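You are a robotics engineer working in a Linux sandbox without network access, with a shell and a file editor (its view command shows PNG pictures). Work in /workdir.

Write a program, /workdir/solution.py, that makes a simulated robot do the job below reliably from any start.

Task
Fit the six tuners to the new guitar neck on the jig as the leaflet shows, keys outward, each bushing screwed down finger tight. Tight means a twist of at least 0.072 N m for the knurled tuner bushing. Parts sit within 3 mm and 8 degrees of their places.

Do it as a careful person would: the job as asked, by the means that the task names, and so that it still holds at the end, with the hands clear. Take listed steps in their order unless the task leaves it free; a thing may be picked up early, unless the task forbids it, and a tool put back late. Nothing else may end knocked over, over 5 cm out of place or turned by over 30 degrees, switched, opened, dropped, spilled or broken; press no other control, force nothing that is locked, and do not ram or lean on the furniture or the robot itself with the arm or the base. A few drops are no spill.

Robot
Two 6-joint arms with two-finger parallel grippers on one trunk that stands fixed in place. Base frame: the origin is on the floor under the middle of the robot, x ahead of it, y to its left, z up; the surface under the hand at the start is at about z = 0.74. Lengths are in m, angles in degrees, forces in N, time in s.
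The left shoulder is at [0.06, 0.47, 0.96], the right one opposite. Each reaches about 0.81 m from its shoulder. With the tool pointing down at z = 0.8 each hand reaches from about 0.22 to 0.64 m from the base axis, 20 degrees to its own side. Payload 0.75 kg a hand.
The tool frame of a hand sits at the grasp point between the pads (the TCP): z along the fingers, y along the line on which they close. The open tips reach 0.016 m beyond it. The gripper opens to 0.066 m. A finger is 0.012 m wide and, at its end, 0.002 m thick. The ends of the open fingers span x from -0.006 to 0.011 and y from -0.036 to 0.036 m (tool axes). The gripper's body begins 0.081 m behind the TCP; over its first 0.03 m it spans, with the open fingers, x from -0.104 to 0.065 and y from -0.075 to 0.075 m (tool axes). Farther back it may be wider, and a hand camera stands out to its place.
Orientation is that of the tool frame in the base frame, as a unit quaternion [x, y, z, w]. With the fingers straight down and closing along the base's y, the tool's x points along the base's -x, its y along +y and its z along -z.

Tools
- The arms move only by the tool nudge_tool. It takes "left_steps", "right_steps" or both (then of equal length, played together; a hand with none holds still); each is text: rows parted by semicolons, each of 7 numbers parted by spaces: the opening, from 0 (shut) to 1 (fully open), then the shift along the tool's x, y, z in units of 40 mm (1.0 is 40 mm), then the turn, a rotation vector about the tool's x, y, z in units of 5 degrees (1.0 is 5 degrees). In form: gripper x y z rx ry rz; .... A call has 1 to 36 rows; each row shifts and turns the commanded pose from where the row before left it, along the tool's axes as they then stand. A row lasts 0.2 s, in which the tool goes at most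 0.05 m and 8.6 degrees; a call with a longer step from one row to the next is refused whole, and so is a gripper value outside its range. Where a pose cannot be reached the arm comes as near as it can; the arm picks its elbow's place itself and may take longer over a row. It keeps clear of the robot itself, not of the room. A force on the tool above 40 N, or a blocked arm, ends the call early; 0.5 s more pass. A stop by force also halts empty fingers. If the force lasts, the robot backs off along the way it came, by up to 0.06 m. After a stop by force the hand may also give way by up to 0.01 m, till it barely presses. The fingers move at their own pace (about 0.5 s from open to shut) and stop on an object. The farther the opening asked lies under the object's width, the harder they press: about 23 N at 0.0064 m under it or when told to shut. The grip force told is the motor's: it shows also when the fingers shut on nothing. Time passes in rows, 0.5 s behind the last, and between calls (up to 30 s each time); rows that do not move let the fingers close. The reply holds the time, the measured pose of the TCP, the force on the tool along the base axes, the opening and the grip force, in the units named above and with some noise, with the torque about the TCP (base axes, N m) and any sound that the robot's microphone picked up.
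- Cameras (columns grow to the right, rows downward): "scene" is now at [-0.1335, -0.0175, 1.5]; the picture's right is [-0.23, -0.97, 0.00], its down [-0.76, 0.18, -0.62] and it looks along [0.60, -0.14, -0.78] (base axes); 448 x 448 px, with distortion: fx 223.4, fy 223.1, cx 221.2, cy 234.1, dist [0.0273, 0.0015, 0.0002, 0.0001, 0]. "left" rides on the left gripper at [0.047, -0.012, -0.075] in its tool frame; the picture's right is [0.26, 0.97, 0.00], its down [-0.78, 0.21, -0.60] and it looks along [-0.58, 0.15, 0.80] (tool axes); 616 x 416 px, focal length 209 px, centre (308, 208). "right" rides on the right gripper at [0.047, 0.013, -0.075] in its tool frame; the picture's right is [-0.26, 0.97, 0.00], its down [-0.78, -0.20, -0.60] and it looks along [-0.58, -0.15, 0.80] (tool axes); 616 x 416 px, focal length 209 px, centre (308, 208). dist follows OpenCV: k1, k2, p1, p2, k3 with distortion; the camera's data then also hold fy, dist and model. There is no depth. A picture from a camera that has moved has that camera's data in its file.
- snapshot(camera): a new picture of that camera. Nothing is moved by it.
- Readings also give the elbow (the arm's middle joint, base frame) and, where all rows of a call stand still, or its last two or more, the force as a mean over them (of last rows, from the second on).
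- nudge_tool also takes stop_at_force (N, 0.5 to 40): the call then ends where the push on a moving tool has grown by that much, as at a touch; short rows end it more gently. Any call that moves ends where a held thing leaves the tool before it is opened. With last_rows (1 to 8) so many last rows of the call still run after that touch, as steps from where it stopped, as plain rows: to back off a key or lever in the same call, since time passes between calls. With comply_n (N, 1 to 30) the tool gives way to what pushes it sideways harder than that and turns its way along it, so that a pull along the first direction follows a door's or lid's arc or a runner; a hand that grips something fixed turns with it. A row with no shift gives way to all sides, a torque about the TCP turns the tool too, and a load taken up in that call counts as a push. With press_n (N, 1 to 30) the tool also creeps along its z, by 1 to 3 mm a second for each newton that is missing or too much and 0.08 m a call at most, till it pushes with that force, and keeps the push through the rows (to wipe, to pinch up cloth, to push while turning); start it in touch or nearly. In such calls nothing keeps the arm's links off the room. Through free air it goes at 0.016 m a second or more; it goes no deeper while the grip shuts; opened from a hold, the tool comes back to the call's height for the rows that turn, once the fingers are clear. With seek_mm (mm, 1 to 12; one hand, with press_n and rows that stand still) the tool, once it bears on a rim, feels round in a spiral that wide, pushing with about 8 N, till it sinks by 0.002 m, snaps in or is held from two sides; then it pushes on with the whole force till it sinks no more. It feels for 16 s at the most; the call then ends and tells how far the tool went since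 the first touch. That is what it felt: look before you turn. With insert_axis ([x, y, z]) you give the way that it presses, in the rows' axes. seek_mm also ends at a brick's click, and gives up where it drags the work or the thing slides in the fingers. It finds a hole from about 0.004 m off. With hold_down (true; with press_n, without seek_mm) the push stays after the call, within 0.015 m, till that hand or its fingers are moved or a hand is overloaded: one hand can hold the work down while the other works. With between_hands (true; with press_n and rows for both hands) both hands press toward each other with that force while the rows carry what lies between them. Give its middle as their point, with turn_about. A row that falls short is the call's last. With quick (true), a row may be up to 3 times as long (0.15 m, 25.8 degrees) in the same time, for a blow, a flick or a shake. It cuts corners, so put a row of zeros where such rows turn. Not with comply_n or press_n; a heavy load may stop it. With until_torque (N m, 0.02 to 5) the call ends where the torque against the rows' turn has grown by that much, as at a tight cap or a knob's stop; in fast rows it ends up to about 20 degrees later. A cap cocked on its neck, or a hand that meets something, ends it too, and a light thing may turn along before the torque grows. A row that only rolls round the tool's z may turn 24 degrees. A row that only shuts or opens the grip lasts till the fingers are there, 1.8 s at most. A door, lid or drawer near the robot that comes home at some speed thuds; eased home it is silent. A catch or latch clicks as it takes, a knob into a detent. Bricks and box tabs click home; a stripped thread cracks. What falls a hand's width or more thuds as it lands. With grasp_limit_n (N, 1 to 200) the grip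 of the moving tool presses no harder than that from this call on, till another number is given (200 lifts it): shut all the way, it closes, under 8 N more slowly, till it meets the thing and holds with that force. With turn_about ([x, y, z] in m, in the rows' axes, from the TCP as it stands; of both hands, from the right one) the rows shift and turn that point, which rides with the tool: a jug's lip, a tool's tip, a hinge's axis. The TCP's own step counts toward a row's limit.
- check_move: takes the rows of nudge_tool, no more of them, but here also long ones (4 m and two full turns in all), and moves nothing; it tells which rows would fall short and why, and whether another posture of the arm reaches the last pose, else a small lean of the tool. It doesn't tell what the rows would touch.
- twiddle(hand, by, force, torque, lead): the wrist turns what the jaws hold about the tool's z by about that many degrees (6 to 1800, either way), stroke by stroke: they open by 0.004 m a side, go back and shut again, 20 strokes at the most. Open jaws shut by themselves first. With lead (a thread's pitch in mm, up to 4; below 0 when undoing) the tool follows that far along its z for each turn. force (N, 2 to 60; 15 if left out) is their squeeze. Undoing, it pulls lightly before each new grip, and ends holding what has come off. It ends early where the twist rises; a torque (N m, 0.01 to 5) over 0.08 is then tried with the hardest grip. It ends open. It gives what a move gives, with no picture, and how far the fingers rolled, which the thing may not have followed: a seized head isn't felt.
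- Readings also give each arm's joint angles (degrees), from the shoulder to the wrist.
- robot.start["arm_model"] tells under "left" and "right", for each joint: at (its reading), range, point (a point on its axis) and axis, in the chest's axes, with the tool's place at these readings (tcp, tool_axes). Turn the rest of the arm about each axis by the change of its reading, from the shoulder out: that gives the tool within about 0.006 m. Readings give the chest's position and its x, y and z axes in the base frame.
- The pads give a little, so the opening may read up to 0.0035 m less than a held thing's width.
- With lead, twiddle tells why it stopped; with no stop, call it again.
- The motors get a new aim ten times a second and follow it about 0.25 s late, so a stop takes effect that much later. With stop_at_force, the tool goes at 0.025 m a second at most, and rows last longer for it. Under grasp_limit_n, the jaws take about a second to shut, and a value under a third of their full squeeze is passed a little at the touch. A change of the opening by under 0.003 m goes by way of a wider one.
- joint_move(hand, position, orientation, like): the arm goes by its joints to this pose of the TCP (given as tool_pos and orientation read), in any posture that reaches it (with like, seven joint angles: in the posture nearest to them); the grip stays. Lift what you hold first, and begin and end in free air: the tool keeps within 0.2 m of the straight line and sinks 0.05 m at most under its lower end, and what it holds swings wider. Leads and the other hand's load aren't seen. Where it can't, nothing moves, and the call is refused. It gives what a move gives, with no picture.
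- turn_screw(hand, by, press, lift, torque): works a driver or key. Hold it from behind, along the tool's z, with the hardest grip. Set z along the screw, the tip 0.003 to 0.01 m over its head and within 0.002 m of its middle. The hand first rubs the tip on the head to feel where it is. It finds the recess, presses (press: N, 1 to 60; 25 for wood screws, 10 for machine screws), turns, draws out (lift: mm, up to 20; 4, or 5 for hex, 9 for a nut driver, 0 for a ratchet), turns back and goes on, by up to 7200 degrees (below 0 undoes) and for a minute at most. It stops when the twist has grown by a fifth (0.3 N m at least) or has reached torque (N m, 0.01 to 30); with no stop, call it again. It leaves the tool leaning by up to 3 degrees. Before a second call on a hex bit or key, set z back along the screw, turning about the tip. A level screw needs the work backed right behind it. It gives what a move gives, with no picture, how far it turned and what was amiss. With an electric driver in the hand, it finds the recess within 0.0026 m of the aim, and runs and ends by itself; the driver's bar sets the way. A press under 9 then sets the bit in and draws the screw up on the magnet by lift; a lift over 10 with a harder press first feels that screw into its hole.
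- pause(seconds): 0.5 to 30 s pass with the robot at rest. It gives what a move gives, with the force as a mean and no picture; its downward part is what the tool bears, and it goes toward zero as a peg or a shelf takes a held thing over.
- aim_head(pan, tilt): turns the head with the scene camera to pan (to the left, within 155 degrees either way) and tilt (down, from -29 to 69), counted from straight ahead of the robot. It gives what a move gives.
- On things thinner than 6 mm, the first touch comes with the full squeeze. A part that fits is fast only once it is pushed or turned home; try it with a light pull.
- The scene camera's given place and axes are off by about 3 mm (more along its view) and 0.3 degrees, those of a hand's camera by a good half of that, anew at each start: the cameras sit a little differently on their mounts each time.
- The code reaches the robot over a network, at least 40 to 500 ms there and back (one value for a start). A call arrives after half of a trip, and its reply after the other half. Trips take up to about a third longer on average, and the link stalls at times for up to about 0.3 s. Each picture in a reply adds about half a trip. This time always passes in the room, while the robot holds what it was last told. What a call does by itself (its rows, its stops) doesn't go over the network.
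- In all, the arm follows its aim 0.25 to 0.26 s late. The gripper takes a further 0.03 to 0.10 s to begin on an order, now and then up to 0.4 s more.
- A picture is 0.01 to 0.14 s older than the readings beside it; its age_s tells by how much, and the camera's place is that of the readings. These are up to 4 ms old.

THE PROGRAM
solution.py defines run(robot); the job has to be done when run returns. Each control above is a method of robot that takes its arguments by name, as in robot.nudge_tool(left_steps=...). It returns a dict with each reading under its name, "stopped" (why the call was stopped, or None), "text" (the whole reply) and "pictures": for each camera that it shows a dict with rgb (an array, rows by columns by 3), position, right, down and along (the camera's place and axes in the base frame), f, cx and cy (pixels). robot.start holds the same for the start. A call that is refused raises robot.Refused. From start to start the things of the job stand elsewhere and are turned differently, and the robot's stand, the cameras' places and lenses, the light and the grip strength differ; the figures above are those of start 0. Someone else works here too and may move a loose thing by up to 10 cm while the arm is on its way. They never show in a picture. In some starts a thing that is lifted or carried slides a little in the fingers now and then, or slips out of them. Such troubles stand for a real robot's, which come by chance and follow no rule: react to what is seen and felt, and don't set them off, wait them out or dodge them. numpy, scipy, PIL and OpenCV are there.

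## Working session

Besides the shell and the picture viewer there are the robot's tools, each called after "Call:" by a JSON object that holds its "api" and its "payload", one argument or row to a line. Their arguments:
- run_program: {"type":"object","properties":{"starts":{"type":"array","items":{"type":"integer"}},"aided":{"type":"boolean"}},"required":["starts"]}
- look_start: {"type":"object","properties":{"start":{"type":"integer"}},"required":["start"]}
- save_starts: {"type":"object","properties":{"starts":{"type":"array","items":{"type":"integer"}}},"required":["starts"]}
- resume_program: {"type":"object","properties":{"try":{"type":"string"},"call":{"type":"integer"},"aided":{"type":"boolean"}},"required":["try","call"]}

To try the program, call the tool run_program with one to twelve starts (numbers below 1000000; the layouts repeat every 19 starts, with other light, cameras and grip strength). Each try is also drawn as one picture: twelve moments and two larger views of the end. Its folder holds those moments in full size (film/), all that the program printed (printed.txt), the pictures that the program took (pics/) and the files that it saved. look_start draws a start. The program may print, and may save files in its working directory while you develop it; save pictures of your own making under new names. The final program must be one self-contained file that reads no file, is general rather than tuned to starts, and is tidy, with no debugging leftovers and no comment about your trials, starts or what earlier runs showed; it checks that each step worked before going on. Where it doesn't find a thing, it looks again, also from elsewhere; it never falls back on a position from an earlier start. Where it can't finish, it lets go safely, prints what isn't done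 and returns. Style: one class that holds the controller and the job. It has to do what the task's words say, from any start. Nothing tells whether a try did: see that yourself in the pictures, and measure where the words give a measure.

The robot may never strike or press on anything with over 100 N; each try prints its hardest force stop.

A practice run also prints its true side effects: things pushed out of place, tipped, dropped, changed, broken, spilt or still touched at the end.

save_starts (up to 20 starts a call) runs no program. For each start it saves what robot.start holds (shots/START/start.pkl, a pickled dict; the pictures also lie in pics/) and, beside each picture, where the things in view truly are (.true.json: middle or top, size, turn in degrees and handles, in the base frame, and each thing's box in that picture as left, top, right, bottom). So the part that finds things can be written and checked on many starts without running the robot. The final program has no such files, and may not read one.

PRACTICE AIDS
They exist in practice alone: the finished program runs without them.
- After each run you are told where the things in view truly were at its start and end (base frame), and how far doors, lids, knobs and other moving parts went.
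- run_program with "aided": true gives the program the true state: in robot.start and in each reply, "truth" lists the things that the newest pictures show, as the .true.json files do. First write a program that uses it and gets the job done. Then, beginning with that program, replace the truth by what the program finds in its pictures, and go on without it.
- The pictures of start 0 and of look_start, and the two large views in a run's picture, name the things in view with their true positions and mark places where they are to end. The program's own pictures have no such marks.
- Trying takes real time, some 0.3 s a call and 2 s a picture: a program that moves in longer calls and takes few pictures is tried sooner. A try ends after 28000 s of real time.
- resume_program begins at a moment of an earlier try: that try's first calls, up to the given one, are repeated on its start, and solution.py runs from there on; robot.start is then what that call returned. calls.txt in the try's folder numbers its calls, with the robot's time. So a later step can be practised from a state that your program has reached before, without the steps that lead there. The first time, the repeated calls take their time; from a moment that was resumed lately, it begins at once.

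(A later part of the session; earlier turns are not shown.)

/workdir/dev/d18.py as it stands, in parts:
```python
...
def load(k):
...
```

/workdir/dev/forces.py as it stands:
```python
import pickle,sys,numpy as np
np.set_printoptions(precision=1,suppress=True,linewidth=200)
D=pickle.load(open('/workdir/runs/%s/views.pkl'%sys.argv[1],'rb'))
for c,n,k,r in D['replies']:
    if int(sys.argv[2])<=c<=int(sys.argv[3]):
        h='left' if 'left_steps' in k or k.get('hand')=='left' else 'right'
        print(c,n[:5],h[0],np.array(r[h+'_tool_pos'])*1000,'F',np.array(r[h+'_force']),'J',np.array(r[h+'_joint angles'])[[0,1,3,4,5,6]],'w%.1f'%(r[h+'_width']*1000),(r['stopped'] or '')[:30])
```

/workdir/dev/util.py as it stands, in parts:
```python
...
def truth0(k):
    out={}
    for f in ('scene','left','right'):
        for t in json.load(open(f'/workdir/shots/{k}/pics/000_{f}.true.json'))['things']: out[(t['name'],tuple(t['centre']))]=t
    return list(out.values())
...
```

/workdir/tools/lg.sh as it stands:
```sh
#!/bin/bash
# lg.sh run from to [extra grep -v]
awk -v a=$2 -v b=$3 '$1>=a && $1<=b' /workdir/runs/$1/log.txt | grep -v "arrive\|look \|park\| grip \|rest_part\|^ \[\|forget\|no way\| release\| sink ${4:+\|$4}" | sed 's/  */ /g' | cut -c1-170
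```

```bash
cd /workdir; for k in 57 61 63 64 65 67 69 70 72 73 74; do echo "== $k"; awk '/carry_neck/{p=1} /check_neck/{p=0} p' runs/022_start$k/log.txt | grep "watch_neck\|sink_neck\|align_neck\|!" | sed 's/  */ /g; s/watch_neck [0-9.]* -> None//; s/hold.*| \([-0-9.]*\) .*) / \1 /; s/ yaw.*//' | awk '/align_neck 39/{p=1} p' | cut -d' ' -f2,5- | cut -c1-60 | tr '\n' ';' | sed 's/\[0\.[0-9]*, -0\.[0-9]*, 0\.[0-9]*\]//g' | cut -c1-900; echo; done; cd dev; python - <<'E'
from util import *
for k in range(19):
    T=truth0(k); j=[t for t in T if t['name']=='tuner jig'][0]; n=[t for t in T if t['name']=='new guitar neck'][0]; print(k,j['centre'][:2],n['centre'][:2],n['yaw'])
E
```

```text
== 57
139 align_neck 39 0.0015;145  [-2.4 0.8 37. 0.3 0.8 39.8]  2.2 ;151  [-2. -0.2 38.3 1.9 -0.2 39.7]  2.2 [0.545, -0.287, 0.82;155  [-0.3 0.1 37.8 0.7 0.1 39.5]  2.1 [0.545, -0.287, 0.819;155 sink_neck 22;158  [-1.9 0.9 22.6 0.8 0.9 23.2]  2.2 [0.544, -0.287, 0.803;158 align_neck 14 0.001;162  [-0.9 -0.3 13.2 0. -0.3 14.4]  2.2 [0.544, -0.288, 0.79;162 sink_neck -3;165  [ 0.2 -0.4 1.1 0.1 -0.4 0.3]  1.9 [0.545, -0.288, 0.781;

== 61
150 align_neck 39 0.0015;160  [-1.3 -0.3 36.8 -0.7 -0.3 38.3]  9.4 [0.594, -0.238, 0.;160 sink_neck 22;163  [-2.2 -0.1 23.9 0.5 -0.1 24.9]  9.4 [0.594, -0.237, 0.8;163 align_neck 14 0.001;167  [-1.4 -0.5 14.1 2.2 -0.5 15.5]  9.4 [0.595, -0.238, 0.7;171  [-2.4 0.2 15.4 2.3 0.2 16. ]  9.4 [0.595, -0.237, 0.796;175  [-1.7 -0. 14.3 1.5 -0. 14.6]  9.4 [0.595, -0.237, 0.795;185  [-1.5 0.4 14.6 2.4 0.4 15.6]  9.4 [0.595, -0.237, 0.795;185 sink_neck -3;188  [0.7 0.6 1.5 1.8 0.7 0.7]  9.4 ;

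== 63
147 align_neck 39 0.0015;157  [-3. -0.5 36. -3.1 -0.5 38.3]  9.7 [0.592, -0.238, 0.81;169  [ 1.2 -0.5 41.7 4.3 -0.5 39.9]  9.7 [0.597, -0.238, 0.8;173  [-0.5 -0.4 37.2 0. -0.3 38.9]  9.7 [0.594, -0.238, 0.81;173 sink_neck 22;176  [ 0.1 -0.3 25.4 1.3 -0.3 25.1]  9.7 [0.595, -0.237, 0.8;176 align_neck 14 0.001;182  [-2.8 -0.1 12. 1.7 -0.1 14.1]  9.8 [0.593, -0.238, 0.79;188  [ 0. 0.7 15.1 0.9 0.7 14.6]  9.7 ;192  [-0.2 -0.1 16.2 1.3 -0.1 16. ]  9.7 [0.595, -0.237, 0.7;196  [ 0.1 -0. 13.6 0.2 -0. 16.9]  9.7 [0.595, -0.237, 0.796;196 sink_neck -3;199  [0.1 0.3 1.5 1.2 0.3 0.7]  9.3 ;

== 64
271 align_neck 39 0.0015;277  [ 0.1 -0. 37.4 -1.9 -0. 39.8]  -0.2 [0.494, -0.338, 0.8;283  [-1.5 -1.4 23.4 0.9 -0.4 57.3]  3.1 [0.495, -0.338, 0.8;287  [-1.5 -0.9 37.9 1.6 -0.8 40.3]  3.1 [0.495, -0.339, 0.8;291  [-2.3 0.3 37.4 1.7 0.3 38.8]  3.2 [0.494, -0.338, 0.818;291 sink_neck 22;294  [-1.9 0.3 21.8 1.2 0.3 23.1]  3.1 [0.494, -0.338, 0.803;294 align_neck 14 0.001;300  [-1.4 -0.2 13.2 0.9 -0.1 13.2]  3.2 [0.495, -0.338, 0.7;304  [-1.1 -0.1 14.6 1.7 -0.1 14.7]  3.1 [0.495, -0.338, 0.7;308  [-1.3 -0.7 12.8 1.7 -0.7 15.7]  3.1 [0.495, -0.339, 0.7;312  [-0.8 -0.1 12.7 1.9 -0.1 14.9]  3.1 [0.495, -0.338, 0.7;312 sink_neck -3;315  [-0.2 -0.5 1.3 0.7 -0.5 -0.2]  2.8 [0.495, -0.338, 0.78;

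== 65
181 align_neck 39 0.0015;189  [-0.5 0. 37.6 0.9 0. 39.8]  5.0 ;189 sink_neck 22;192  [-0.6 -0.1 21.4 0.3 -0.1 22.7]  5.0 [0.545, -0.288, 0.8;192 align_neck 14 0.001;196  [-0.3 -0.5 11.8 -0.4 -0.5 14.8]  5.1 [0.545, -0.288, 0.;196 sink_neck -3;199  [ 0.4 -0.4 1.2 -1.7 -0.4 0.3]  4.8 [0.545, -0.288, 0.78;

== 67
161 align_neck 39 0.0015;167  [-1.8 -0.3 37. 0.4 -0.3 39. ]  2.3 [0.544, -0.338, 0.81;171  [-1.8 -0.1 37. 1.3 -0.1 37.9]  2.3 [0.544, -0.338, 0.81;175  [-1.1 0.1 40.3 1.5 0.1 39.5]  2.3 [0.545, -0.337, 0.821;175 sink_neck 22;178  [-0.5 0.5 23.8 1.2 0.5 22.5]  2.3 [0.545, -0.337, 0.804;178 align_neck 14 0.001;182  [-1.3 -0.6 13.9 1.1 -0.6 14.9]  2.3 [0.545, -0.338, 0.7;186  [-1.4 -0.3 13.2 0.3 -0.3 13.2]  2.3 [0.545, -0.338, 0.7;190  [-0.5 -0. 13.8 1.9 -0. 16.1]  2.3 [0.546, -0.338, 0.795;194  [-1.2 0. 12.5 1.3 0. 14.7]  2.3 ;194 sink_neck -3;197  [-0.4 -0.2 1.3 0.9 -0.2 0.1]  2.0 [0.545, -0.338, 0.781;

== 69
147 align_neck 39 0.0015;155  [-1.4 0.2 39. 0.1 0.2 38.4]  5.2 ;155 sink_neck 22;158  [-1.8 0.4 23. 0.3 0.4 21.7]  5.2 ;158 align_neck 14 0.001;162  [-1.2 0.6 14.8 2.3 0.6 13.7]  5.1 [0.545, -0.187, 0.795;166  [-1.9 0.4 13.9 1.1 0.4 15.7]  5.2 [0.544, -0.188, 0.796;170  [-0.1 -0.2 14.1 1.5 -0.2 13.9]  5.2 [0.545, -0.188, 0.7;174  [-1.9 0.6 13.4 0.8 0.6 15.8]  5.2 [0.544, -0.187, 0.796;174 sink_neck -3;177  [-0.4 0.6 1.2 1. 0.6 -0.4]  4.8 ;

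== 70
215 align_neck 39 0.0015;221  [-2.2 -0.3 36.6 0.2 -0.3 39.1]  5.9 [0.544, -0.288, 0.8;229  [-0.4 -0.3 37.7 0.8 -0.3 40.2]  5.9 [0.545, -0.288, 0.8;229 sink_neck 22;232  [-0.3 -1.3 20.2 -0.2 -1.3 23.8]  5.9 [0.545, -0.289, 0.;232 align_neck 14 0.001;236  [ 0.3 -0.3 13.8 0.4 -0.3 14.3]  5.9 [0.545, -0.288, 0.7;236 sink_neck -3;239  [ 0.6 -0.7 1.3 -0.1 -0.7 0.2]  5.8 [0.545, -0.288, 0.78;

== 72
167 align_neck 39 0.0015;173  [-0.8 0.1 38.1 0.5 0.1 38.9]  -0.0 [0.544, -0.288, 0.81;173 sink_neck 22;176  [-0.6 -0. 21.6 0. 0. 22.2]  -0.0 ;176 align_neck 14 0.001;180  [ 0.3 0.1 13.5 -0.7 0.1 14.6]  0.0 [0.545, -0.288, 0.79;180 sink_neck -3;183  [ 0.5 -0.1 1.3 -0.2 -0. 0.1]  -0.3 [0.545, -0.287, 0.78;

== 73
207 align_neck 39 0.0015;217  [-3.5 -0.1 35.7 0.3 -0.1 40.7]  9.4 [0.593, -0.237, 0.8;221  [-1.4 -0.7 37.6 0.7 -0.7 41. ]  9.4 [0.594, -0.238, 0.8;229  [-0.5 0.1 39.8 1.9 0.1 41.4]  9.5 [0.595, -0.237, 0.821;233  [-1. -0.1 38.5 1.5 -0.1 39.8]  9.4 [0.595, -0.237, 0.81;233 sink_neck 22;236  [-2.2 0.1 22. 2.1 0.1 23.1]  9.4 ;236 align_neck 14 0.001;242  [-1.3 0.6 13.6 2.4 0.6 15.4]  9.4 [0.595, -0.237, 0.795;246  [ 1. -0.1 14.6 0.6 -0.1 14.1]  9.4 [0.596, -0.238, 0.79;246 sink_neck -3;249  [0.4 0.2 1.2 0.7 0.2 0.3]  9.4 ;

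== 74
279 align_neck 39 0.0015;285  [-2. 0.1 35.8 0. 0.1 39.4]  6.7 ;291  [-1.9 -0.1 37. 1. -0.1 39.8]  6.8 [0.544, -0.237, 0.819;295  [-1. 0. 39.2 1.3 0.1 39.2]  6.7 ;295 sink_neck 22;298  [-0.3 0.5 22.4 1.5 0.6 21.9]  6.7 [0.546, -0.237, 0.803;298 align_neck 14 0.001;302  [-2.2 0.1 12.8 1. 0.1 15.1]  6.7 ;306  [ 0.6 -0.5 13.2 -0.2 -0.5 13.9]  6.7 [0.545, -0.238, 0.;306 sink_neck -3;309  [ 0.1 -0.8 1.2 1.3 -0.8 -0.2]  6.5 [0.546, -0.238, 0.78;

0 [0.545, -0.275] [0.391, -0.296] -91.0
1 [0.545, -0.275] [0.401, -0.352] -97.0
2 [0.545, -0.275] [0.398, -0.327] -93.0
3 [0.545, -0.275] [0.374, -0.316] -89.0Traceback (most recent call last):
  File "<stdin>", line 3, in <module>
IndexError: list index out of range
```

```bash
cd /workdir; bash tools/lg.sh 022_start67 197 240 | cut -c1-220; cd dev; python forces.py 022_start67 200 222
```

```text
 197 402 791 watch_neck 1 -> None [-0.4 -0.2 1.3 0.9 -0.2 0.1] hold (0.2 2.4 1.9 | 2.0 0.3 0.2) [0.545, -0.338, 0.781] yaw -90.0 tilt 0 z [0.767, 0.795]
 199 406 794 check_neck
 200 406 797 seated tuner@[ 527 -152 761]/0 view77 -> [ 527 -147 761]/180 fit 0.77 (0.7 1.2 -0.3 | 0.0 0.0 0.0) truth [0.508, -0.152, 0.781] yaw 90.0 tilt 0 z [0.761, 0.8
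 200 406 797 seated tuner@[574 -67 761]/1 view77 -> [573 -63 761]/180 fit 0.65 (-0.3 0.8 -0.2 | 0.0 0.0 0.0) truth [0.582, -0.068, 0.781] yaw -90.0 tilt 0 z [0.761, 0.801
 203 418 811 CHECKPOINT 203 call 203
 203 418 811 fit_one bushing 0
 203 418 833 route bushing@[342 196 749]/92 [574 -65 786]/180 -> leg(left n1 c3.3 [569 -57 808]/56) 7.1s
 203 418 833 pick bushing@[342 196 749]/92 leg(left n1 c3.3 [569 -57 808]/56) [574 -65 786]/180
 211 445 854 MISHAP pick the way is blocked
 211 445 854 COMPLAIN the way is blocked
 211 445 854 CHECKPOINT 211 call 211
 211 445 854 fit_one bushing 0
 211 445 881 route bushing@[342 196 749]/92 [574 -65 786]/180 -> leg(left n1 c3.6 [569 -57 808]/56) 6.1s
 211 445 881 pick bushing@[342 196 749]/92 leg(left n1 c3.6 [569 -57 808]/56) [574 -65 786]/180
 220 462 893 MISHAP pick the way is blocked
 220 462 893 COMPLAIN the way is blocked
 220 462 893 CHECKPOINT 220 call 220
 220 462 893 fit_one bushing 0
 220 462 909 route bushing@[342 196 749]/92 [574 -65 786]/180 -> leg(left n1 c3.6 [568 -55 806]/56) 6.5s
 220 462 909 pick bushing@[342 196 749]/92 leg(left n1 c3.6 [568 -55 806]/56) [574 -65 786]/180
 229 479 921 MISHAP pick the way is blocked
 229 479 921 COMPLAIN the way is blocked
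 229 479 921 CHECKPOINT 229 call 229
 229 479 921 fit_one bushing 0
 229 479 935 route bushing@[342 196 749]/92 [574 -65 786]/180 -> leg(left n1 c4.0 [569 -57 808]/56) 5.7s
 229 479 936 pick bushing@[342 196 749]/92 leg(left n1 c4.0 [569 -57 808]/56) [574 -65 786]/180
 238 495 948 MISHAP pick the way is blocked
 238 495 948 COMPLAIN the way is blocked
 238 495 948 CHECKPOINT 238 call 238
 238 495 948 fit_one bushing 0
 238 495 948 route bushing@[439 122 753]/0 [574 -65 786]/180 -> leg(right n1 c2.1 [568 -66 810]/41) 0.3s
 238 495 949 route bushing@[342 196 749]/92 [574 -65 786]/180 -> leg(left n1 c4.1 [567 -58 807]/51) 0.1s
 238 495 949 route bushing@[297 122 740]/0 [574 -65 786]/180 -> leg(right n1 c1.3 [573 -65 812]/28) 0.2s
 238 495 949 route bushing@[471 -89 739]/0 [574 -65 786]/180 -> leg(right n1 c1.1 [572 -67 811]/28) 0.2s
 238 495 949 route bushing@[298 -79 739]/0 [574 -65 786]/180 -> leg(right n1 c1.6 [571 -68 810]/35) 0.2s
 238 495 949 pick bushing@[471 -89 739]/0 leg(right n1 c1.1 [572 -67 811]/28) [574 -65 786]/180
201 nudge l [305.7 470.  990.4] F [ 9.5 -1.6  0.4] J [  0.7 -18.6 122.8  -0.8  77.5   6.6] w66.2 
202 nudge r [ 550.8 -650.7  875.1] F [-17.4   6.7  -1.1] J [-20.1  39.4  65.9  -0.3  75.6  39. ] w66.0 
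204 nudge r [ 305.7 -471.9  995. ] F [ 9.8 -0.7  2.2] J [  0.  -19.8 122.8  -0.5  77.3  -1.2] w66.0 
205 nudge l [310.  199.9 823.9] F [-0.2 -1.8  4.6] J [ 64.1  14.6 132.6 -70.3  34.7 -49.8] w66.2 
206 nudge l [308.5 202.  837.8] F [ 1.3 -0.3 -7.2] J [ 64.1  11.8 132.6 -66.   35.8 -55. ] w66.2 
207 joint l [308.5 202.  838.6] F [ 0.1  0.6 -1.6] J [ 64.1  11.7 132.6 -65.9  35.9 -55. ] w66.2 
208 nudge l [311.1 200.9 823.8] F [-0.7 -1.5  4.3] J [ 63.9  14.6 132.6 -70.3  34.7 -49.8] w66.2 
209 nudge l [308.8 203.  837.6] F [-0.3  0.5 -8.6] J [ 63.8  11.7 132.6 -65.2  35.6 -55.9] w66.2 
210 joint l [309.1 203.  838.6] F [-0.2  0.7 -1.1] J [ 63.8  11.6 132.5 -65.1  35.8 -55.8] w66.2 
211 nudge l [311.7 200.3 823.7] F [ 0.1 -2.2  3.6] J [ 63.8  14.7 132.6 -70.6  34.6 -49.6] w66.2 
212 nudge l [309.  202.2 838.5] F [-0.9  1.  -7.3] J [ 63.8  11.6 132.5 -65.   35.6 -56.5] w66.2 
213 joint l [308.9 202.4 838.7] F [ 0.3  0.2 -2.2] J [ 63.8  11.6 132.4 -64.8  35.7 -56.5] w66.2 
214 nudge l [311.1 201.  824.2] F [-0.6 -2.4  4.6] J [ 63.9  14.5 132.9 -70.9  34.5 -49.1] w66.2 
215 nudge l [309.1 203.9 837.5] F [ 0.9  1.2 -8.4] J [ 63.9  11.8 132.6 -65.4  36.  -55.6] w66.2 
216 joint l [309.3 203.3 838.2] F [-0.7  1.1 -1.2] J [ 63.9  11.7 132.5 -65.3  36.  -55.7] w66.2 
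217 nudge l [311.  200.2 823.7] F [-1.4 -1.6  4.8] J [ 63.9  14.7 132.7 -70.7  34.6 -49.3] w66.2 
218 nudge l [309.  202.9 837.8] F [ 0.1 -0.3 -6.7] J [ 63.9  11.9 132.5 -65.4  35.9 -56. ] w66.2 
219 joint l [309.2 202.9 838.1] F [ 0.  -0.8 -1.9] J [ 63.9  11.8 132.4 -65.3  36.  -55.8] w66.2 
220 nudge l [311.2 200.2 824. ] F [ 0.6 -2.8  2.7] J [ 63.9  14.7 132.6 -70.6  34.7 -49.2] w66.2 
221 nudge l [309.7 203.1 838.2] F [ 0.4  1.1 -7.7] J [ 63.6  11.6 132.6 -65.3  35.5 -56.1] w66.2 
222 joint l [309.9 202.9 838.8] F [-0.4  0.3 -0.9] J [ 63.6  11.5 132.5 -65.2  35.5 -55.9] w66.2 
```

```bash
cd /workdir; bash tools/lg.sh 022_start74 60 160 | cut -c1-200; cd dev; python forces.py 022_start74 80 100
```

```text
 60 169 365 recognise [view26 view27] tuner [304.1 186.2 747. ] -> [[295 156 738]/180 0.7206] 
 60 169 369 recognise [view26 view27] bushing [304.1 186.2 747. ] -> [[304 186 739]/180 0.3974] 
 60 169 370 inspect [479.6 113.2 747. ]
 64 184 397 recognise [view28 view29] tuner [479.6 113.2 747. ] -> [[483 128 765]/75 0.3682] 
 64 184 404 recognise [view28 view29] bushing [479.6 113.2 747. ] -> [[480 112 741]/180 0.9261] 
 64 184 405 inspect [448.1 129.6 759. ]
 68 198 437 recognise [view30 view31] tuner [448.1 129.6 759. ] -> [[476 129 780]/88 0.3576] 
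 68 198 442 recognise [view30 view31] bushing [448.1 129.6 759. ] -> [[447 128 752]/180 0.9143] 
 68 198 443 inspect [298.2 58.8 747. ]
 72 208 470 recognise [view32 view33] tuner [298.2 58.8 747. ] -> [[278 69 753]/84 0.3647] 
 72 208 477 recognise [view32 view33] bushing [298.2 58.8 747. ] -> [[298 58 740]/180 0.9427] 
 72 208 477 inspect [317.2 245. 747. ]
 76 218 503 recognise [view34 view35] tuner [317.2 245. 747. ] -> [[319 248 751]/89 0.533] 
 76 218 509 recognise [view34 view35] bushing [317.2 245. 747. ] -> [[316 253 745]/97 0.4711] 
 76 218 510 inspect [458.4 117.9 747. ]
 80 231 530 recognise [view36 view37] tuner [458.4 117.9 747. ] -> [[468 133 756]/114 0.3258] 
 80 231 533 recognise [view36 view37] bushing [458.4 117.9 747. ] -> [[476 130 749]/112 0.393] 
 80 231 534 inspect [647.2 251.8 747. ]
 84 249 560 recognise [view38 view39] tuner [647.2 251.8 747. ] -> [[676 255 739]/180 0.6973] 
 84 249 562 recognise [view38 view39] bushing [647.2 251.8 747. ] -> [[654 254 740]/128 0.3929] 
 84 249 562 CHECKPOINT 84 call 84
 84 249 562 fit_one tuner 0
 84 249 600 route tuner@[319 248 751]/91 [566 33 761]/180 -> leg(left n2 c5.2 [ 304 -100 776]/51) 11.0s
 84 249 600 pick tuner@[319 248 751]/91 leg(left n2 c5.2 [ 304 -100 776]/51) [566 33 761]/180
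 91 277 617 MISHAP pick the way is blocked
 91 277 617 COMPLAIN the way is blocked
 91 277 617 CHECKPOINT 91 call 91
 91 277 617 fit_one tuner 0
 91 277 658 route tuner@[319 248 751]/91 [566 33 761]/180 -> leg(left n2 c5.5 [305 -94 776]/56) 12.3s
 91 277 658 pick tuner@[319 248 751]/91 leg(left n2 c5.5 [305 -94 776]/56) [566 33 761]/180
 100 300 670 MISHAP pick the way is blocked
 100 300 670 COMPLAIN the way is blocked
 100 300 670 CHECKPOINT 100 call 100
 100 300 670 fit_one tuner 0
 100 300 697 route tuner@[319 248 751]/91 [566 33 761]/180 -> leg(left n2 c5.6 [476 458 760]/4) 12.7s
 100 300 697 pick tuner@[319 248 751]/91 leg(left n2 c5.6 [476 458 760]/4) [566 33 761]/180
 104 322 713 sight left tuner@[320 247 751]/91 -> 0.001277 [320 247 751]/89 truth [0.304, 0.232, 0.751] yaw 59.0 tilt 90 z [0.74, 0.762]
 113 332 723 measure_grip left view41 2 -> 0.5791 pinch [3.4 0.2 8.7] axis [99.3 -0.9 12.1]
 113 332 766 route tuner@[320 247 751]/91 [566 33 761]/180 left -> leg(left n2 c4.4 [477 459 758]/7) 11.8s
 113 332 766 set_down left leg(left n2 c4.4 [477 459 758]/7)
 115 348 783 measure_grip left view42 1 -> 0.395 pinch [3.4 0.2 8.7] axis [99.3 -0.9 12.1]
 115 348 783 measure_grip left view42 2.5 -> 0.4283 pinch [3.4 0.2 8.7] axis [99.3 -0.9 12.1]
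 115 348 783 measure_grip left view42 4 -> 0.3939 pinch [3.4 0.2 8.7] axis [99.3 -0.9 12.1]
 115 348 783 MISHAP set_down the tuner does not sit in the fingers as it should
 115 348 783 COMPLAIN the tuner does not sit in the fingers as it should
 115 348 783 CHECKPOINT 115 call 115
 115 348 783 put_aside left
 121 359 796 lose tuner@[504 397 752]/91
 121 359 796 CHECKPOINT 121 call 121
 121 359 796 fit_one tuner 0
 123 364 802 inspect [496.8 395.5 747. ]
 127 370 831 recognise [view44 view45] tuner [496.8 395.5 747. ] -> [[504 397 751]/89 0.6045] 
 127 370 840 recognise [view44 view45] bushing [496.8 395.5 747. ] -> [[480 398 745]/98 0.4065] 
 127 370 881 route tuner@[504 397 751]/91 [566 33 761]/180 -> leg(left n2 c5.4 [475 456 764]/1) 15.7s
 127 370 881 pick tuner@[504 397 751]/91 leg(left n2 c5.4 [475 456 764]/1) [566 33 761]/180
 129 395 897 sight left tuner@[504 397 751]/91 -> 0.0005341 [504 397 751]/89 truth [0.489, 0.381, 0.751] yaw 58.0 tilt 90 z [0.74, 0.762]
 136 402 905 measure_grip left view47 2 -> 0.6148 pinch [-0.6 -0.1 14.7] axis [99.8 0.6 5.5]
 136 402 918 route tuner@[504 397 751]/91 [566 33 761]/180 left -> leg(left n2 c3.8 [475 456 764]/3) 9.4s
 136 402 918 set_down left leg(left n2 c3.8 [475 456 764]/3)
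 138 416 933 measure_grip left view48 1 -> 0.3909 pinch [-0.6 -0.1 14.7] axis [99.8 0.6 5.5]
 138 416 933 measure_grip left view48 2.5 -> 0.4522 pinch [-0.6 -0.1 14.7] axis [99.8 0.6 5.5]
 138 416 934 measure_grip left view48 4 -> 0.4606 pinch [-0.6 -0.1 14.7] axis [99.8 0.6 5.5]
 138 416 934 MISHAP set_down the tuner does not sit in the fingers as it should
 138 416 934 COMPLAIN the tuner does not sit in the fingers as it should
 138 416 934 CHECKPOINT 138 call 138
 138 416 934 put_aside left
 144 427 945 lose tuner@[518 467 752]/90
 144 427 945 CHECKPOINT 144 call 144
 144 427 945 fit_one tuner 0
 146 432 949 inspect [510.1 466. 747. ]
 150 437 961 recognise [view50 view51] tuner [510.1 466. 747. ] -> [[517 467 751]/89 0.6235] 
 150 437 963 recognise [view50 view51] bushing [510.1 466. 747. ] -> [[491 472 748]/89 0.5034] 
 150 437 963 route tuner@[519 318 742]/16 [566 33 761]/180 -> leg(left n1 c2.1 [563 35 798]/41) 0.2s
 150 437 963 route tuner@[456 319 743]/15 [566 33 761]/180 -> leg(left n1 c3.3 [564 34 798]/35) 0.2s
 150 437 964 route tuner@[351 366 739]/0 [566 33 761]/180 -> leg(left n1 c1.4 [564 34 798]/35) 0.2s
 150 437 964 route tuner@[295 156 738]/0 [566 33 761]/180 -> leg(left n1 c1.3 [564 34 798]/35) 0.2s
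 150 437 964 pick tuner@[295 156 738]/0 leg(left n1 c1.3 [564 34 798]/35) [566 33 761]/180
 152 448 973 sight left tuner@[295 158 739]/0 -> 0.002214 [295 158 739]/180 truth [0.302, 0.17, 0.76] yaw -20.0 tilt 0 z [0.74, 0.781]
 159 456 980 measure_grip left view53 2 -> 0.7169 pinch [ 2.9 -0.1 10.6] axis [-57.3 -0.1 -81.9]
 159 456 980 route tuner@[295 158 739]/0 [566 33 761]/180 left -> leg(left n1 c-0.2 [562 35 799]/35) 0.1s
 159 456 980 insert left [562 35 799]/35 0
81 nudge l [618.3 277.2 819.1] F [ 1.9 -0.6  4.3] J [ 16.8  52.2  53.5   7.1  66.4 149. ] w66.1 
83 nudge l [642.  269.8 827.2] F [ 2.2 -0.9  4.4] J [ 16.5  44.1  72.2  13.   36.  -21.9] w66.1 
85 nudge l [274.2 246.2 832.4] F [-0.3  0.   4. ] J [ 71.2  13.6 134.4 -56.8  51.5 -60.4] w66.1 
86 nudge l [273.8 246.2 840.7] F [ 0.9 -1.8 -7. ] J [ 71.2  11.9 134.4 -55.7  52.3 -62.9] w66.1 
87 joint l [273.9 246.2 841. ] F [-0.6 -1.3 -1.2] J [ 71.2  11.8 134.4 -55.6  52.3 -62.6] w66.1 
88 nudge l [275.4 245.7 832.7] F [ 0.2 -2.5  4.2] J [ 71.1  13.6 134.4 -57.2  51.4 -60.3] w66.1 
89 nudge l [274.5 246.7 840.6] F [ 0.5 -1.3 -8. ] J [ 71.2  12.  134.4 -55.9  52.3 -62.5] w66.1 
90 joint l [274.4 246.7 840.7] F [ 0.  -0.5 -3.7] J [ 71.2  11.9 134.3 -55.9  52.3 -62.3] w66.1 
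91 nudge l [274.5 246.7 832.2] F [-0.9 -2.7  4.7] J [ 71.1  13.5 134.5 -57.   51.3 -60.4] w66.1 
92 nudge l [274.4 248.8 840.3] F [ 0.2  1.3 -7.8] J [ 71.1  12.  134.5 -55.9  52.5 -62.4] w66.1 
93 joint l [274.3 248.7 840.4] F [-0.2  0.2 -3.9] J [ 71.1  12.  134.5 -55.7  52.5 -62.5] w66.1 
94 nudge l [276.3 246.6 820.3] F [ 0.3 -1.   4.3] J [ 68.2  14.6 133.2 -52.6  48.1 -65.7] w66.1 
95 nudge l [275.  247.8 840.8] F [ 0.4  0.8 -7.9] J [ 68.3  10.7 132.8 -49.2  50.9 -70.8] w66.1 
96 joint l [275.  247.6 841.1] F [-0.9  1.4 -2.6] J [ 68.3  10.7 132.8 -49.1  50.9 -71. ] w66.1 
97 nudge l [275.9 245.1 820.8] F [ 0.8 -2.9  5.7] J [ 68.3  14.5 133.1 -52.5  47.9 -65.9] w66.1 
98 nudge l [274.8 247.4 839.4] F [-0.4 -0.3 -8.4] J [ 68.4  11.1 132.8 -49.5  50.8 -70.8] w66.1 
99 joint l [274.7 246.8 840. ] F [-1.   1.4 -2.2] J [ 68.4  11.  132.7 -49.3  50.9 -71. ] w66.1 
100 nudge l [276.4 246.6 820.3] F [-1.  -0.5  5. ] J [ 68.2  14.7 133.1 -52.4  48.2 -66. ] w66.1 
```

```bash
cd /workdir; python - <<'E'
import pickle,numpy as np
s=pickle.load(open('shots/0/start.pkl','rb'))
for h in('left','right'):
    m=s['arm_model'][h]
    print(h,m if not isinstance(m,dict) else {k:v for k,v in m.items()})
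E
grep -h "short" runs/*/log.txt runs/*/printed.txt runs/*/calls.txt 2>/dev/null | cut -c1-300 | sort | uniq -c | sort -rn | head -10; sed -n 205,212p runs/022_start67/calls.txt | cut -c1-300; ls runs/022_start67 | head -30
```

```text
left {'at': [50.52, 8.64, 0.0, 82.39, 0.12, 89.82, 50.34], 'range': [[-175.0, 175.0], [-104.0, 70.0], [0.0, 0.0], [2.0, 178.0], [-175.0, 175.0], [-105.0, 126.0], [-175.0, 175.0]], 'point': [[0.06, 0.47, -0.048], [0.06, 0.47, 0.0], [0.06, 0.47, 0.0], [0.1261, 0.3898, 0.2876], [0.2532, 0.2354, 0.284], [0.3168, 0.1583, 0.2822], [0.3157, 0.1593, 0.1775]], 'axis': [[0.0, 0.0, -1.0], [0.7718, 0.6358, 0.0], [0.0, 0.0, 0.0], [0.7718, 0.6358, 0.0], [-0.6357, 0.7717, 0.018], [0.7718, 0.6358, -0.002], [0.011, -0.0102, 0.9999]], 'slides': [False, False, False, False, False, False, False], 'tcp': [0.3147, 0.1603, 0.0825], 'tool_axes': [[-0.9999, 0.0023, 0.0102], [0.0024, 0.9999, 0.0102], [-0.0102, 0.0102, -0.9999]]}
right {'at': [60.83, 17.67, 0.0, 69.62, 0.13, 93.64, 60.56], 'range': [[-175.0, 175.0], [-104.0, 70.0], [0.0, 0.0], [2.0, 178.0], [-175.0, 175.0], [-105.0, 126.0], [-175.0, 175.0]], 'point': [[0.06, -0.47, -0.048], [0.06, -0.47, 0.0], [0.06, -0.47, 0.0], [0.132, -0.341, 0.2678], [0.2294, -0.1665, 0.2772], [0.2781, -0.0793, 0.282], [0.2771, -0.0807, 0.1772]], 'axis': [[0.0, 0.0, 1.0], [-0.8731, 0.4875, 0.0], [0.0, 0.0, 0.0], [-0.8731, 0.4875, 0.0], [0.4869, 0.8722, 0.0473], [-0.8732, 0.4874, 0.0023], [-0.0099, -0.013, -0.9999]], 'slides': [False, False, False, False, False, False, False], 'tcp': [0.2762, -0.0819, 0.0822], 'tool_axes': [[-1.0, -0.0039, 0.0091], [-0.004, 0.9999, -0.013], [-0.0091, -0.013, -0.9999]]}
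      1 left hand would fall short: row 1 (row 1: joint 2 at its end (1 is at the shoulder); short by 0.229 m and 0.0 degrees; no clear posture reaches the last pose from here)
205 437.6 s nudge_tool
206 438.6 s nudge_tool
207 439.6 s joint_move
208 441.2 s nudge_tool
209 442.3 s nudge_tool
210 443.2 s joint_move
211 444.8 s nudge_tool
212 451.9 s nudge_tool
calls.txt
ck_117.pkl
ck_141.pkl
ck_203.pkl
ck_211.pkl
ck_220.pkl
ck_229.pkl
ck_238.pkl
ck_265.pkl
ck_292.pkl
ck_301.pkl
ck_310.pkl
ck_319.pkl
ck_345.pkl
ck_386.pkl
ck_78.pkl
film.png
log.txt
printed.txt
solution.py
views.pkl
```

```bash
cd /workdir; bash tools/lg.sh 022_start64 100 245 recognise | cut -c1-200
```

```text
 106 316 674 measure_grip right view47 2 -> 0.7977 pinch [0.2 0.2 6.6] axis [-34.3 0.9 -93.9]
 106 316 674 route tuner@[273 73 739]/0 [519 -66 761]/180 right -> leg(right n1 c-0.4 [517 -66 795]/20) 0.1s
 106 316 674 insert right [517 -66 795]/20 0
 108 323 682 measure_grip right view48 1 -> 0.8569 pinch [1. 0.3 5.3] axis [-31.7 1.5 -94.8]
 109 323 683 measure_grip right view49 1 -> 0.8739 pinch [1.1 0.3 5.1] axis [-31.3 1.5 -95. ]
 115 329 691 measure_grip right view50 1 -> 0.7712 pinch [1.5 0.4 4.2] axis [-29.6 1.8 -95.5]
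 117 330 695 measure_grip right view51 1 -> 0.9008 pinch [1.6 0.4 4.2] axis [-29.6 1.6 -95.5]
 118 330 697 measure_grip right view52 1 -> 0.9006 pinch [1.6 0.4 4.2] axis [-29.5 1.5 -95.5]
 126 338 706 measure_grip right view53 1 -> 0.8548 pinch [1.6 0.2 4.2] axis [-29.4 0.7 -95.6]
 128 340 710 measure_grip right view54 1 -> 0.8743 pinch [1.6 0.4 4.2] axis [-30.1 1.8 -95.4]
 129 340 713 measure_grip right view55 1 -> 0.8547 pinch [1.5 0.3 4.4] axis [-30.2 1.4 -95.3]
 139 350 726 measure_grip right view56 1 -> 0.8368 pinch [1.9 0.4 3.6] axis [-28. 1.4 -96. ]
 141 352 731 measure_grip right view57 1 -> 0.8828 pinch [1.7 0.4 4. ] axis [-29.3 1.6 -95.6]
 142 352 735 measure_grip right view58 1 -> 0.8633 pinch [1.6 0.4 4.3] axis [-29.7 1.6 -95.5]
 146 356 742 measure_grip right view59 1 -> 0.8564 pinch [1.5 0.4 4.2] axis [-29.7 1.3 -95.5]
 148 357 746 measure_grip right view60 1 -> 0.8418 pinch [1.5 0.4 4.4] axis [-29.9 1.3 -95.4]
 149 357 749 measure_grip right view61 1 -> 0.8001 pinch [1.5 0.3 4.3] axis [-30. 1. -95.4]
 159 367 759 measure_grip right view62 1 -> 0.8632 pinch [1.7 0.1 3.9] axis [-28.9 0.2 -95.7]
 161 369 763 measure_grip right view63 1 -> 0.8486 pinch [1.6 0.4 4.2] axis [-29.7 1.5 -95.5]
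 162 369 765 measure_grip right view64 1 -> 0.8567 pinch [1.6 0.4 4.3] axis [-29.7 1.7 -95.5]
 168 375 773 measure_grip right view65 1 -> 0.8295 pinch [1.6 0.3 4.2] axis [-29.8 1.2 -95.4]
 170 376 776 measure_grip right view66 1 -> 0.8445 pinch [1.5 0.3 4.4] axis [-30.2 1.4 -95.3]
 171 376 779 measure_grip right view67 1 -> 0.854 pinch [1.5 0.4 4.4] axis [-30.2 1.6 -95.3]
 175 380 785 measure_grip right view68 1 -> 0.8397 pinch [1.7 0.1 4.1] axis [-29.6 0.1 -95.5]
 177 382 790 measure_grip right view69 1 -> 0.8864 pinch [1.5 0.4 4.4] axis [-30.4 1.7 -95.3]
 178 382 794 measure_grip right view70 1 -> 0.8655 pinch [1.5 0.3 4.4] axis [-30.4 1.5 -95.2]
 188 392 808 measure_grip right view71 1 -> 0.7842 pinch [1.9 0.3 3.6] axis [-28. 1.4 -96. ]
 189 393 810 MISHAP insert a tuner does not go in
 189 393 810 COMPLAIN a tuner does not go in
 189 393 810 CHECKPOINT 189 call 189
 189 393 810 put_aside right
 195 402 820 lose tuner@[ 497 -270 763]/2
 195 402 820 CHECKPOINT 195 call 195
 195 402 820 fit_one tuner 0
 197 406 829 inspect [ 499.3 -268.8 768. ]
 201 413 856 route tuner@[475 73 752]/0 [519 -66 761]/180 -> leg(right n1 c1.4 [519 -68 798]/35) 0.1s
 201 413 856 route tuner@[515 264 741]/0 [519 -66 761]/180 -> leg(left n1 c4.1 [518 -62 798]/46) 0.1s
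 201 413 857 route tuner@[280 245 739]/0 [519 -66 761]/180 -> leg(left n1 c2.1 [517 -63 798]/41) 0.2s
 201 413 857 route tuner@[579 -58 739]/0 [519 -66 761]/180 -> leg(right n1 c1.0 [517 -67 798]/35) 0.1s
 201 413 857 route tuner@[ 500 -270 760]/0 [519 -66 761]/180 -> leg(right n1 c0.5 [519 -65 798]/20) 0.2s
 201 413 857 pick tuner@[ 500 -270 760]/0 leg(right n1 c0.5 [519 -65 798]/20) [519 -66 761]/180
 203 421 865 sight right tuner@[ 500 -270 760]/0 -> 0.0006621 [ 500 -270 760]/180 truth [0.512, -0.272, 0.781] yaw -90.0 tilt 0 z [0.761, 0.802]
 210 428 873 measure_grip right view76 2 -> 0.6798 pinch [ 4.1 -0.3 8.6] axis [-33.9 -1.2 -94.1]
 210 428 874 route tuner@[ 500 -270 760]/0 [519 -66 761]/180 right -> leg(right n1 c-0.5 [519 -64 799]/20) 0.1s
 210 428 874 insert right [519 -64 799]/20 0
 212 432 879 measure_grip right view77 1 -> 0.7284 pinch [ 4.2 -0.2 8.6] axis [-34.1 -0.5 -94. ]
 213 432 881 measure_grip right view78 1 -> 0.7332 pinch [ 4.3 -0.2 8.5] axis [-34. -0.6 -94.1]
 219 438 888 measure_grip right view79 1 -> 0.7333 pinch [ 4.4 -0.1 8.1] axis [-33.9 -0.7 -94.1]
 223 443 893 seated tuner@[518 -66 762]/0 view80 -> [519 -66 761]/179 fit 0.67 (0.3 -0.2 0.2 | 0.7 0.6 -0.0) truth [0.532, -0.068, 0.781] yaw -90.0 tilt 0 z [0.761, 0.802
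 223 443 893 CHECKPOINT 223 call 223
 223 443 894 fit_one tuner 5
 223 443 894 route tuner@[475 73 752]/0 [ 471 -150 761]/180 -> leg(right n1 c1.8 [ 469 -147 798]/41) 0.2s
 223 443 895 route tuner@[515 264 741]/0 [ 471 -150 761]/180 -> leg(left n1 c4.1 [ 467 -144 802]/51) 0.3s
 223 443 896 route tuner@[578 239 740]/0 [ 471 -150 761]/180 -> leg(left n1 c4.1 [ 467 -144 802]/51) 0.2s
 223 443 897 route tuner@[280 245 739]/0 [ 471 -150 761]/180 -> leg(left n1 c4.3 [ 467 -144 802]/51) 0.2s
 223 443 897 pick tuner@[475 73 752]/0 leg(right n1 c1.8 [ 469 -147 798]/41) [ 471 -150 761]/180
 225 447 901 sight right tuner@[475 74 752]/0 -> 0.0008182 [475 74 752]/180 truth [0.485, 0.063, 0.772] yaw -133.0 tilt 0 z [0.752, 0.793]
 236 458 912 measure_grip right view82 2 -> 0.7342 pinch [3.4 0.2 8. ] axis [-63.9 1.1 -76.9]
 236 458 912 route tuner@[475 74 752]/0 [ 471 -150 761]/180 right -> leg(right n1 c0.1 [ 469 -148 797]/40) 0.1s
 236 458 912 insert right [ 469 -148 797]/40 5
 238 466 922 measure_grip right view83 1 -> 0.725 pinch [3.2 0.1 8.5] axis [-65.7 0.5 -75.4]
 239 466 924 measure_grip right view84 1 -> 0.7259 pinch [3.2 0.1 8.5] axis [-65.7 0.6 -75.4]
 245 472 932 measure_grip right view85 1 -> 0.7424 pinch [3.3 0.1 8.3] axis [-65.2 0.7 -75.8]
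```

```bash
cd /workdir; bash tools/lg.sh 022_start64 318 470 "recognise\|stroke " | cut -c1-200; cd dev; python forces.py 022_start64 330 338
```

```text
 318 546 1045 seated tuner@[ 471 -150 760]/0 view115 -> [ 472 -148 761]/180 fit 0.74 (0.7 0.5 -0.1 | 0.0 0.0 0.0) truth [0.457, -0.152, 0.781] yaw 90.0 tilt 0 z [0.761, 0
 318 546 1045 seated tuner@[518 -66 762]/0 view115 -> [519 -65 761]/180 fit 0.72 (-0.0 -0.1 -0.0 | 0.0 0.0 0.0) truth [0.531, -0.068, 0.781] yaw -90.0 tilt 0 z [0.761, 0.
 321 556 1055 CHECKPOINT 321 call 321
 321 556 1055 fit_one bushing 0
 321 556 1088 route bushing@[316 240 756]/180 [519 -65 786]/180 -> leg(left n2 c6.9 [260 -11 758]/44) 19.2s
 321 556 1088 pick bushing@[316 240 756]/180 leg(left n2 c6.9 [260 -11 758]/44) [519 -65 786]/180
 324 583 1106 sight left bushing@[317 240 756]/179 -> 0.0007822 [317 240 756]/1 truth [0.317, 0.24, 0.747] yaw -51.0 tilt 180 z [0.74, 0.755]
 331 590 1113 measure_grip left view118 2 -> 0.6925 pinch [ 1.9 -0.2 15.6] axis [-68.8 1.1 72.6]
 331 590 1144 route bushing@[317 240 756]/179 [519 -65 786]/180 left -> leg(left n2 c4.1 [258 -11 759]/47) 18.6s
 331 590 1144 set_down left leg(left n2 c4.1 [258 -11 759]/47)
 338 622 1176 MISHAP set_down the way is blocked
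 338 622 1176 COMPLAIN the way is blocked
 338 622 1176 CHECKPOINT 338 call 338
 338 622 1176 put_aside left
 346 632 1186 lose bushing@[365 -20 748]/90
 346 632 1186 CHECKPOINT 346 call 346
 346 632 1186 fit_one bushing 0
 346 632 1213 route bushing@[407 237 755]/179 [519 -65 786]/180 -> leg(left n2 c7.3 [258 -12 757]/50) 18.7s
 346 632 1213 pick bushing@[407 237 755]/179 leg(left n2 c7.3 [258 -12 757]/50) [519 -65 786]/180
 348 656 1229 sight left bushing@[408 238 757]/177 -> 0.002726 [408 238 757]/3 truth [0.407, 0.236, 0.747] yaw 47.0 tilt 180 z [0.74, 0.755]
 355 663 1236 measure_grip left view120 2 -> 0.6348 pinch [ 2. -0.2 15. ] axis [-64.4 1.3 76.5]
 355 663 1254 route bushing@[408 238 757]/177 [519 -65 786]/180 left -> leg(left n2 c4.4 [470 341 758]/50) 16.8s
 355 663 1254 set_down left leg(left n2 c4.4 [470 341 758]/50)
 357 686 1279 measure_grip left view121 1 -> 0.694 pinch [ 1.9 -0. 14.6] axis [-70.1 -0.8 71.4]
 362 692 1285 route bushing@[468 339 746]/90 [519 -65 786]/180 -> leg(left n1 c2.6 [512 -61 808]/51) 0.2s
 362 692 1285 pick bushing@[468 339 746]/90 leg(left n1 c2.6 [512 -61 808]/51) [519 -65 786]/180
 364 698 1289 sight left bushing@[467 339 747]/91 -> 0.0015 [467 339 747]/89 truth [0.47, 0.346, 0.748] yaw 164.0 tilt 90 z [0.739, 0.756]
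 373 707 1297 measure_grip left view123 2 -> 0.82 pinch [ 4. -0.2 12.7] axis [-77.4 -0.6 -63.4]
 373 707 1298 route bushing@[467 339 747]/91 [519 -65 786]/180 left -> leg(left n1 c0.4 [513 -61 809]/51) 0.1s
 373 707 1298 insert left [513 -61 809]/51 0
 375 713 1306 measure_grip left view124 1 -> 0.8505 pinch [ 4. -0.2 12.7] axis [-76.7 -0.5 -64.1]
 376 713 1308 measure_grip left view125 1 -> 0.868 pinch [ 4. -0.2 12.7] axis [-76.8 -0.3 -64. ]
 382 720 1315 measure_grip left view126 1 -> 0.9036 pinch [ 3.9 -0.1 13. ] axis [-76.7 -0.3 -64.2]
 388 726 1324 seated bushing@[519 -65 786]/0 view127 -> [518 -65 782]/180 fit 0.84 (-0.1 -0.1 2.8 | -0.0 0.1 -0.0) truth [0.518, -0.068, 0.789] yaw 143.0 tilt 0 z [0.782,
 388 726 1324 CHECKPOINT 388 call 388
 388 726 1324 fit_one bushing 5
 388 726 1330 CHECKPOINT 388 call 388
 388 726 1330 fit_one bushing 5
 388 726 1340 CHECKPOINT 388 call 388
 388 726 1340 fit_one bushing 5
 388 726 1347 CHECKPOINT 388 call 388
 388 726 1347 fit_one bushing 5
 388 726 1354 CHECKPOINT 388 call 388
 388 726 1354 fit_one bushing 5
 388 726 1355 route bushing@[538 73 752]/0 [ 471 -149 786]/180 -> leg(right n1 c3.0 [ 471 -156 809]/46) 0.3s
 388 726 1355 route bushing@[416 48 752]/0 [ 471 -149 786]/180 -> leg(right n1 c1.1 [ 470 -152 811]/28) 0.3s
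 388 726 1356 route bushing@[280 195 740]/0 [ 471 -149 786]/180 -> leg(left n1 c4.5 [ 466 -141 807]/51) 0.4s
 388 726 1356 route bushing@[319 30 752]/0 [ 471 -149 786]/180 -> leg(right n1 c0.7 [ 473 -147 812]/10) 0.4s
 388 726 1356 pick bushing@[319 30 752]/0 leg(right n1 c0.7 [ 473 -147 812]/10) [ 471 -149 786]/180
 391 766 1384 sight right bushing@[319 31 753]/0 -> 0.001111 [319 31 753]/180 truth [0.319, 0.029, 0.76] yaw -15.0 tilt 0 z [0.752, 0.767]
 400 775 1396 measure_grip right view129 2 -> 0.7814 pinch [ 3.3 -0.2 15.9] axis [-13.8 1.1 -99. ]
 400 775 1396 route bushing@[319 31 753]/0 [ 471 -149 786]/180 right -> leg(right n1 c-0.7 [ 472 -148 814]/8) 0.2s
 400 775 1396 insert right [ 472 -148 814]/8 5
 402 779 1403 measure_grip right view130 1 -> 0.8204 pinch [ 4. -0.1 15.9] axis [-15. 1.9 -98.9]
 403 779 1406 measure_grip right view131 1 -> 0.8443 pinch [ 3.8 -0.1 16.2] axis [-13.7 1.2 -99.1]
 407 783 1412 measure_grip right view132 1 -> 0.8004 pinch [ 3.5 -0. 16.8] axis [-12.5 0.5 -99.2]
 413 790 1421 seated bushing@[ 472 -148 785]/1 view133 -> [ 471 -150 782]/180 fit 0.91 (-0.1 -0.8 3.4 | 0.0 -0.1 -0.0) truth [0.47, -0.152, 0.789] yaw -36.0 tilt 0 z [0.7
 413 790 1421 CHECKPOINT 413 call 413
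 413 790 1421 screw_down bushing@[ 472 -148 785]/1
 413 790 1421 stroke_arc -> [right map] 168 deg, lean 0
 415 792 1424 seated bushing@[ 472 -148 785]/1 view134 -> [ 471 -149 783]/180 fit 0.87 (-0.2 -0.5 3.8 | 0.2 -0.1 0.0) truth [0.47, -0.152, 0.789] yaw -36.0 tilt 0 z [0.78
 427 833 1484 seated bushing@[ 472 -148 785]/1 view135 -> [ 471 -149 781]/180 fit 0.93 (0.3 0.3 2.2 | -0.1 0.2 -0.0) truth [0.47, -0.152, 0.788] yaw -179.0 tilt 0 z [0.78
 439 877 1555 seated bushing@[ 472 -148 785]/1 view136 -> [ 471 -148 780]/180 fit 0.83 (0.2 0.4 1.1 | -0.1 -0.1 -0.0) truth [0.47, -0.152, 0.787] yaw 39.0 tilt 0 z [0.779
 448 907 1595 seated bushing@[ 472 -148 785]/1 view137 -> [ 471 -148 779]/180 fit 0.92 (0.2 0.1 0.4 | -0.0 0.2 -0.0) truth [0.471, -0.152, 0.786] yaw -62.0 tilt 0 z [0.77
 448 907 1595 CHECKPOINT 448 call 448
 448 907 1596 LEAN 0 0.4857884755538089 right
 450 912 1601 seated bushing@[ 472 -148 785]/1 view138 -> [ 471 -149 779]/180 fit 0.94 (-0.0 -0.6 0.3 | 0.2 -0.1 -0.0) truth [0.471, -0.152, 0.786] yaw -62.0 tilt 0 z [0.
 459 929 1620 CAL 0 10 8.7 -31.0 87.0 0.01
 462 935 1628 CAL 0 10 10.1 -40.0 87.0 -0.01
 465 942 1636 CAL 0 10 9.8 -40.0 87.0 -0.02
 468 948 1643 CAL 0 15 13.2 -44.0 87.0 0.15
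330 nudge l [327.9 244.8 773.1] F [10.2 -6.4 -9.1] J [26.3 45.1 91.9 24.7 84.4 23. ] w13.9 
332 nudge l [250.8 -18.  829.1] F [ 0.4 -1.3  4.3] J [ 83.4  36.   96.6 -66.4  46.7 110. ] w13.9 
333 nudge l [251.4 -15.  839.1] F [ 0.2  0.2 -6.9] J [ 83.4  34.7  96.6 -64.6  48.  107.1] w13.9 
334 joint l [251.  -14.7 839.1] F [-0.3  2.  -0.5] J [ 83.4  34.6  96.6 -64.3  48.  107. ] w13.9 
335 nudge l [251.1 -18.7 829.6] F [-1.4 -1.9  3.4] J [ 83.4  36.1  96.4 -66.4  46.9 110. ] w13.9 
336 nudge l [251.4 -16.7 840.2] F [ 1.5 -5.  -7.7] J [ 83.4  34.7  96.4 -65.   47.9 107.3] w13.9 
337 joint l [251.2 -16.2 840. ] F [-0.2  3.1 -1.7] J [ 83.4  34.7  96.4 -64.6  47.9 107.1] w13.9 
338 nudge l [252.1 -17.2 828.5] F [-0.6 -2.8  3.6] J [ 83.4  36.2  96.7 -67.1  47.  110.7] w13.9 
```

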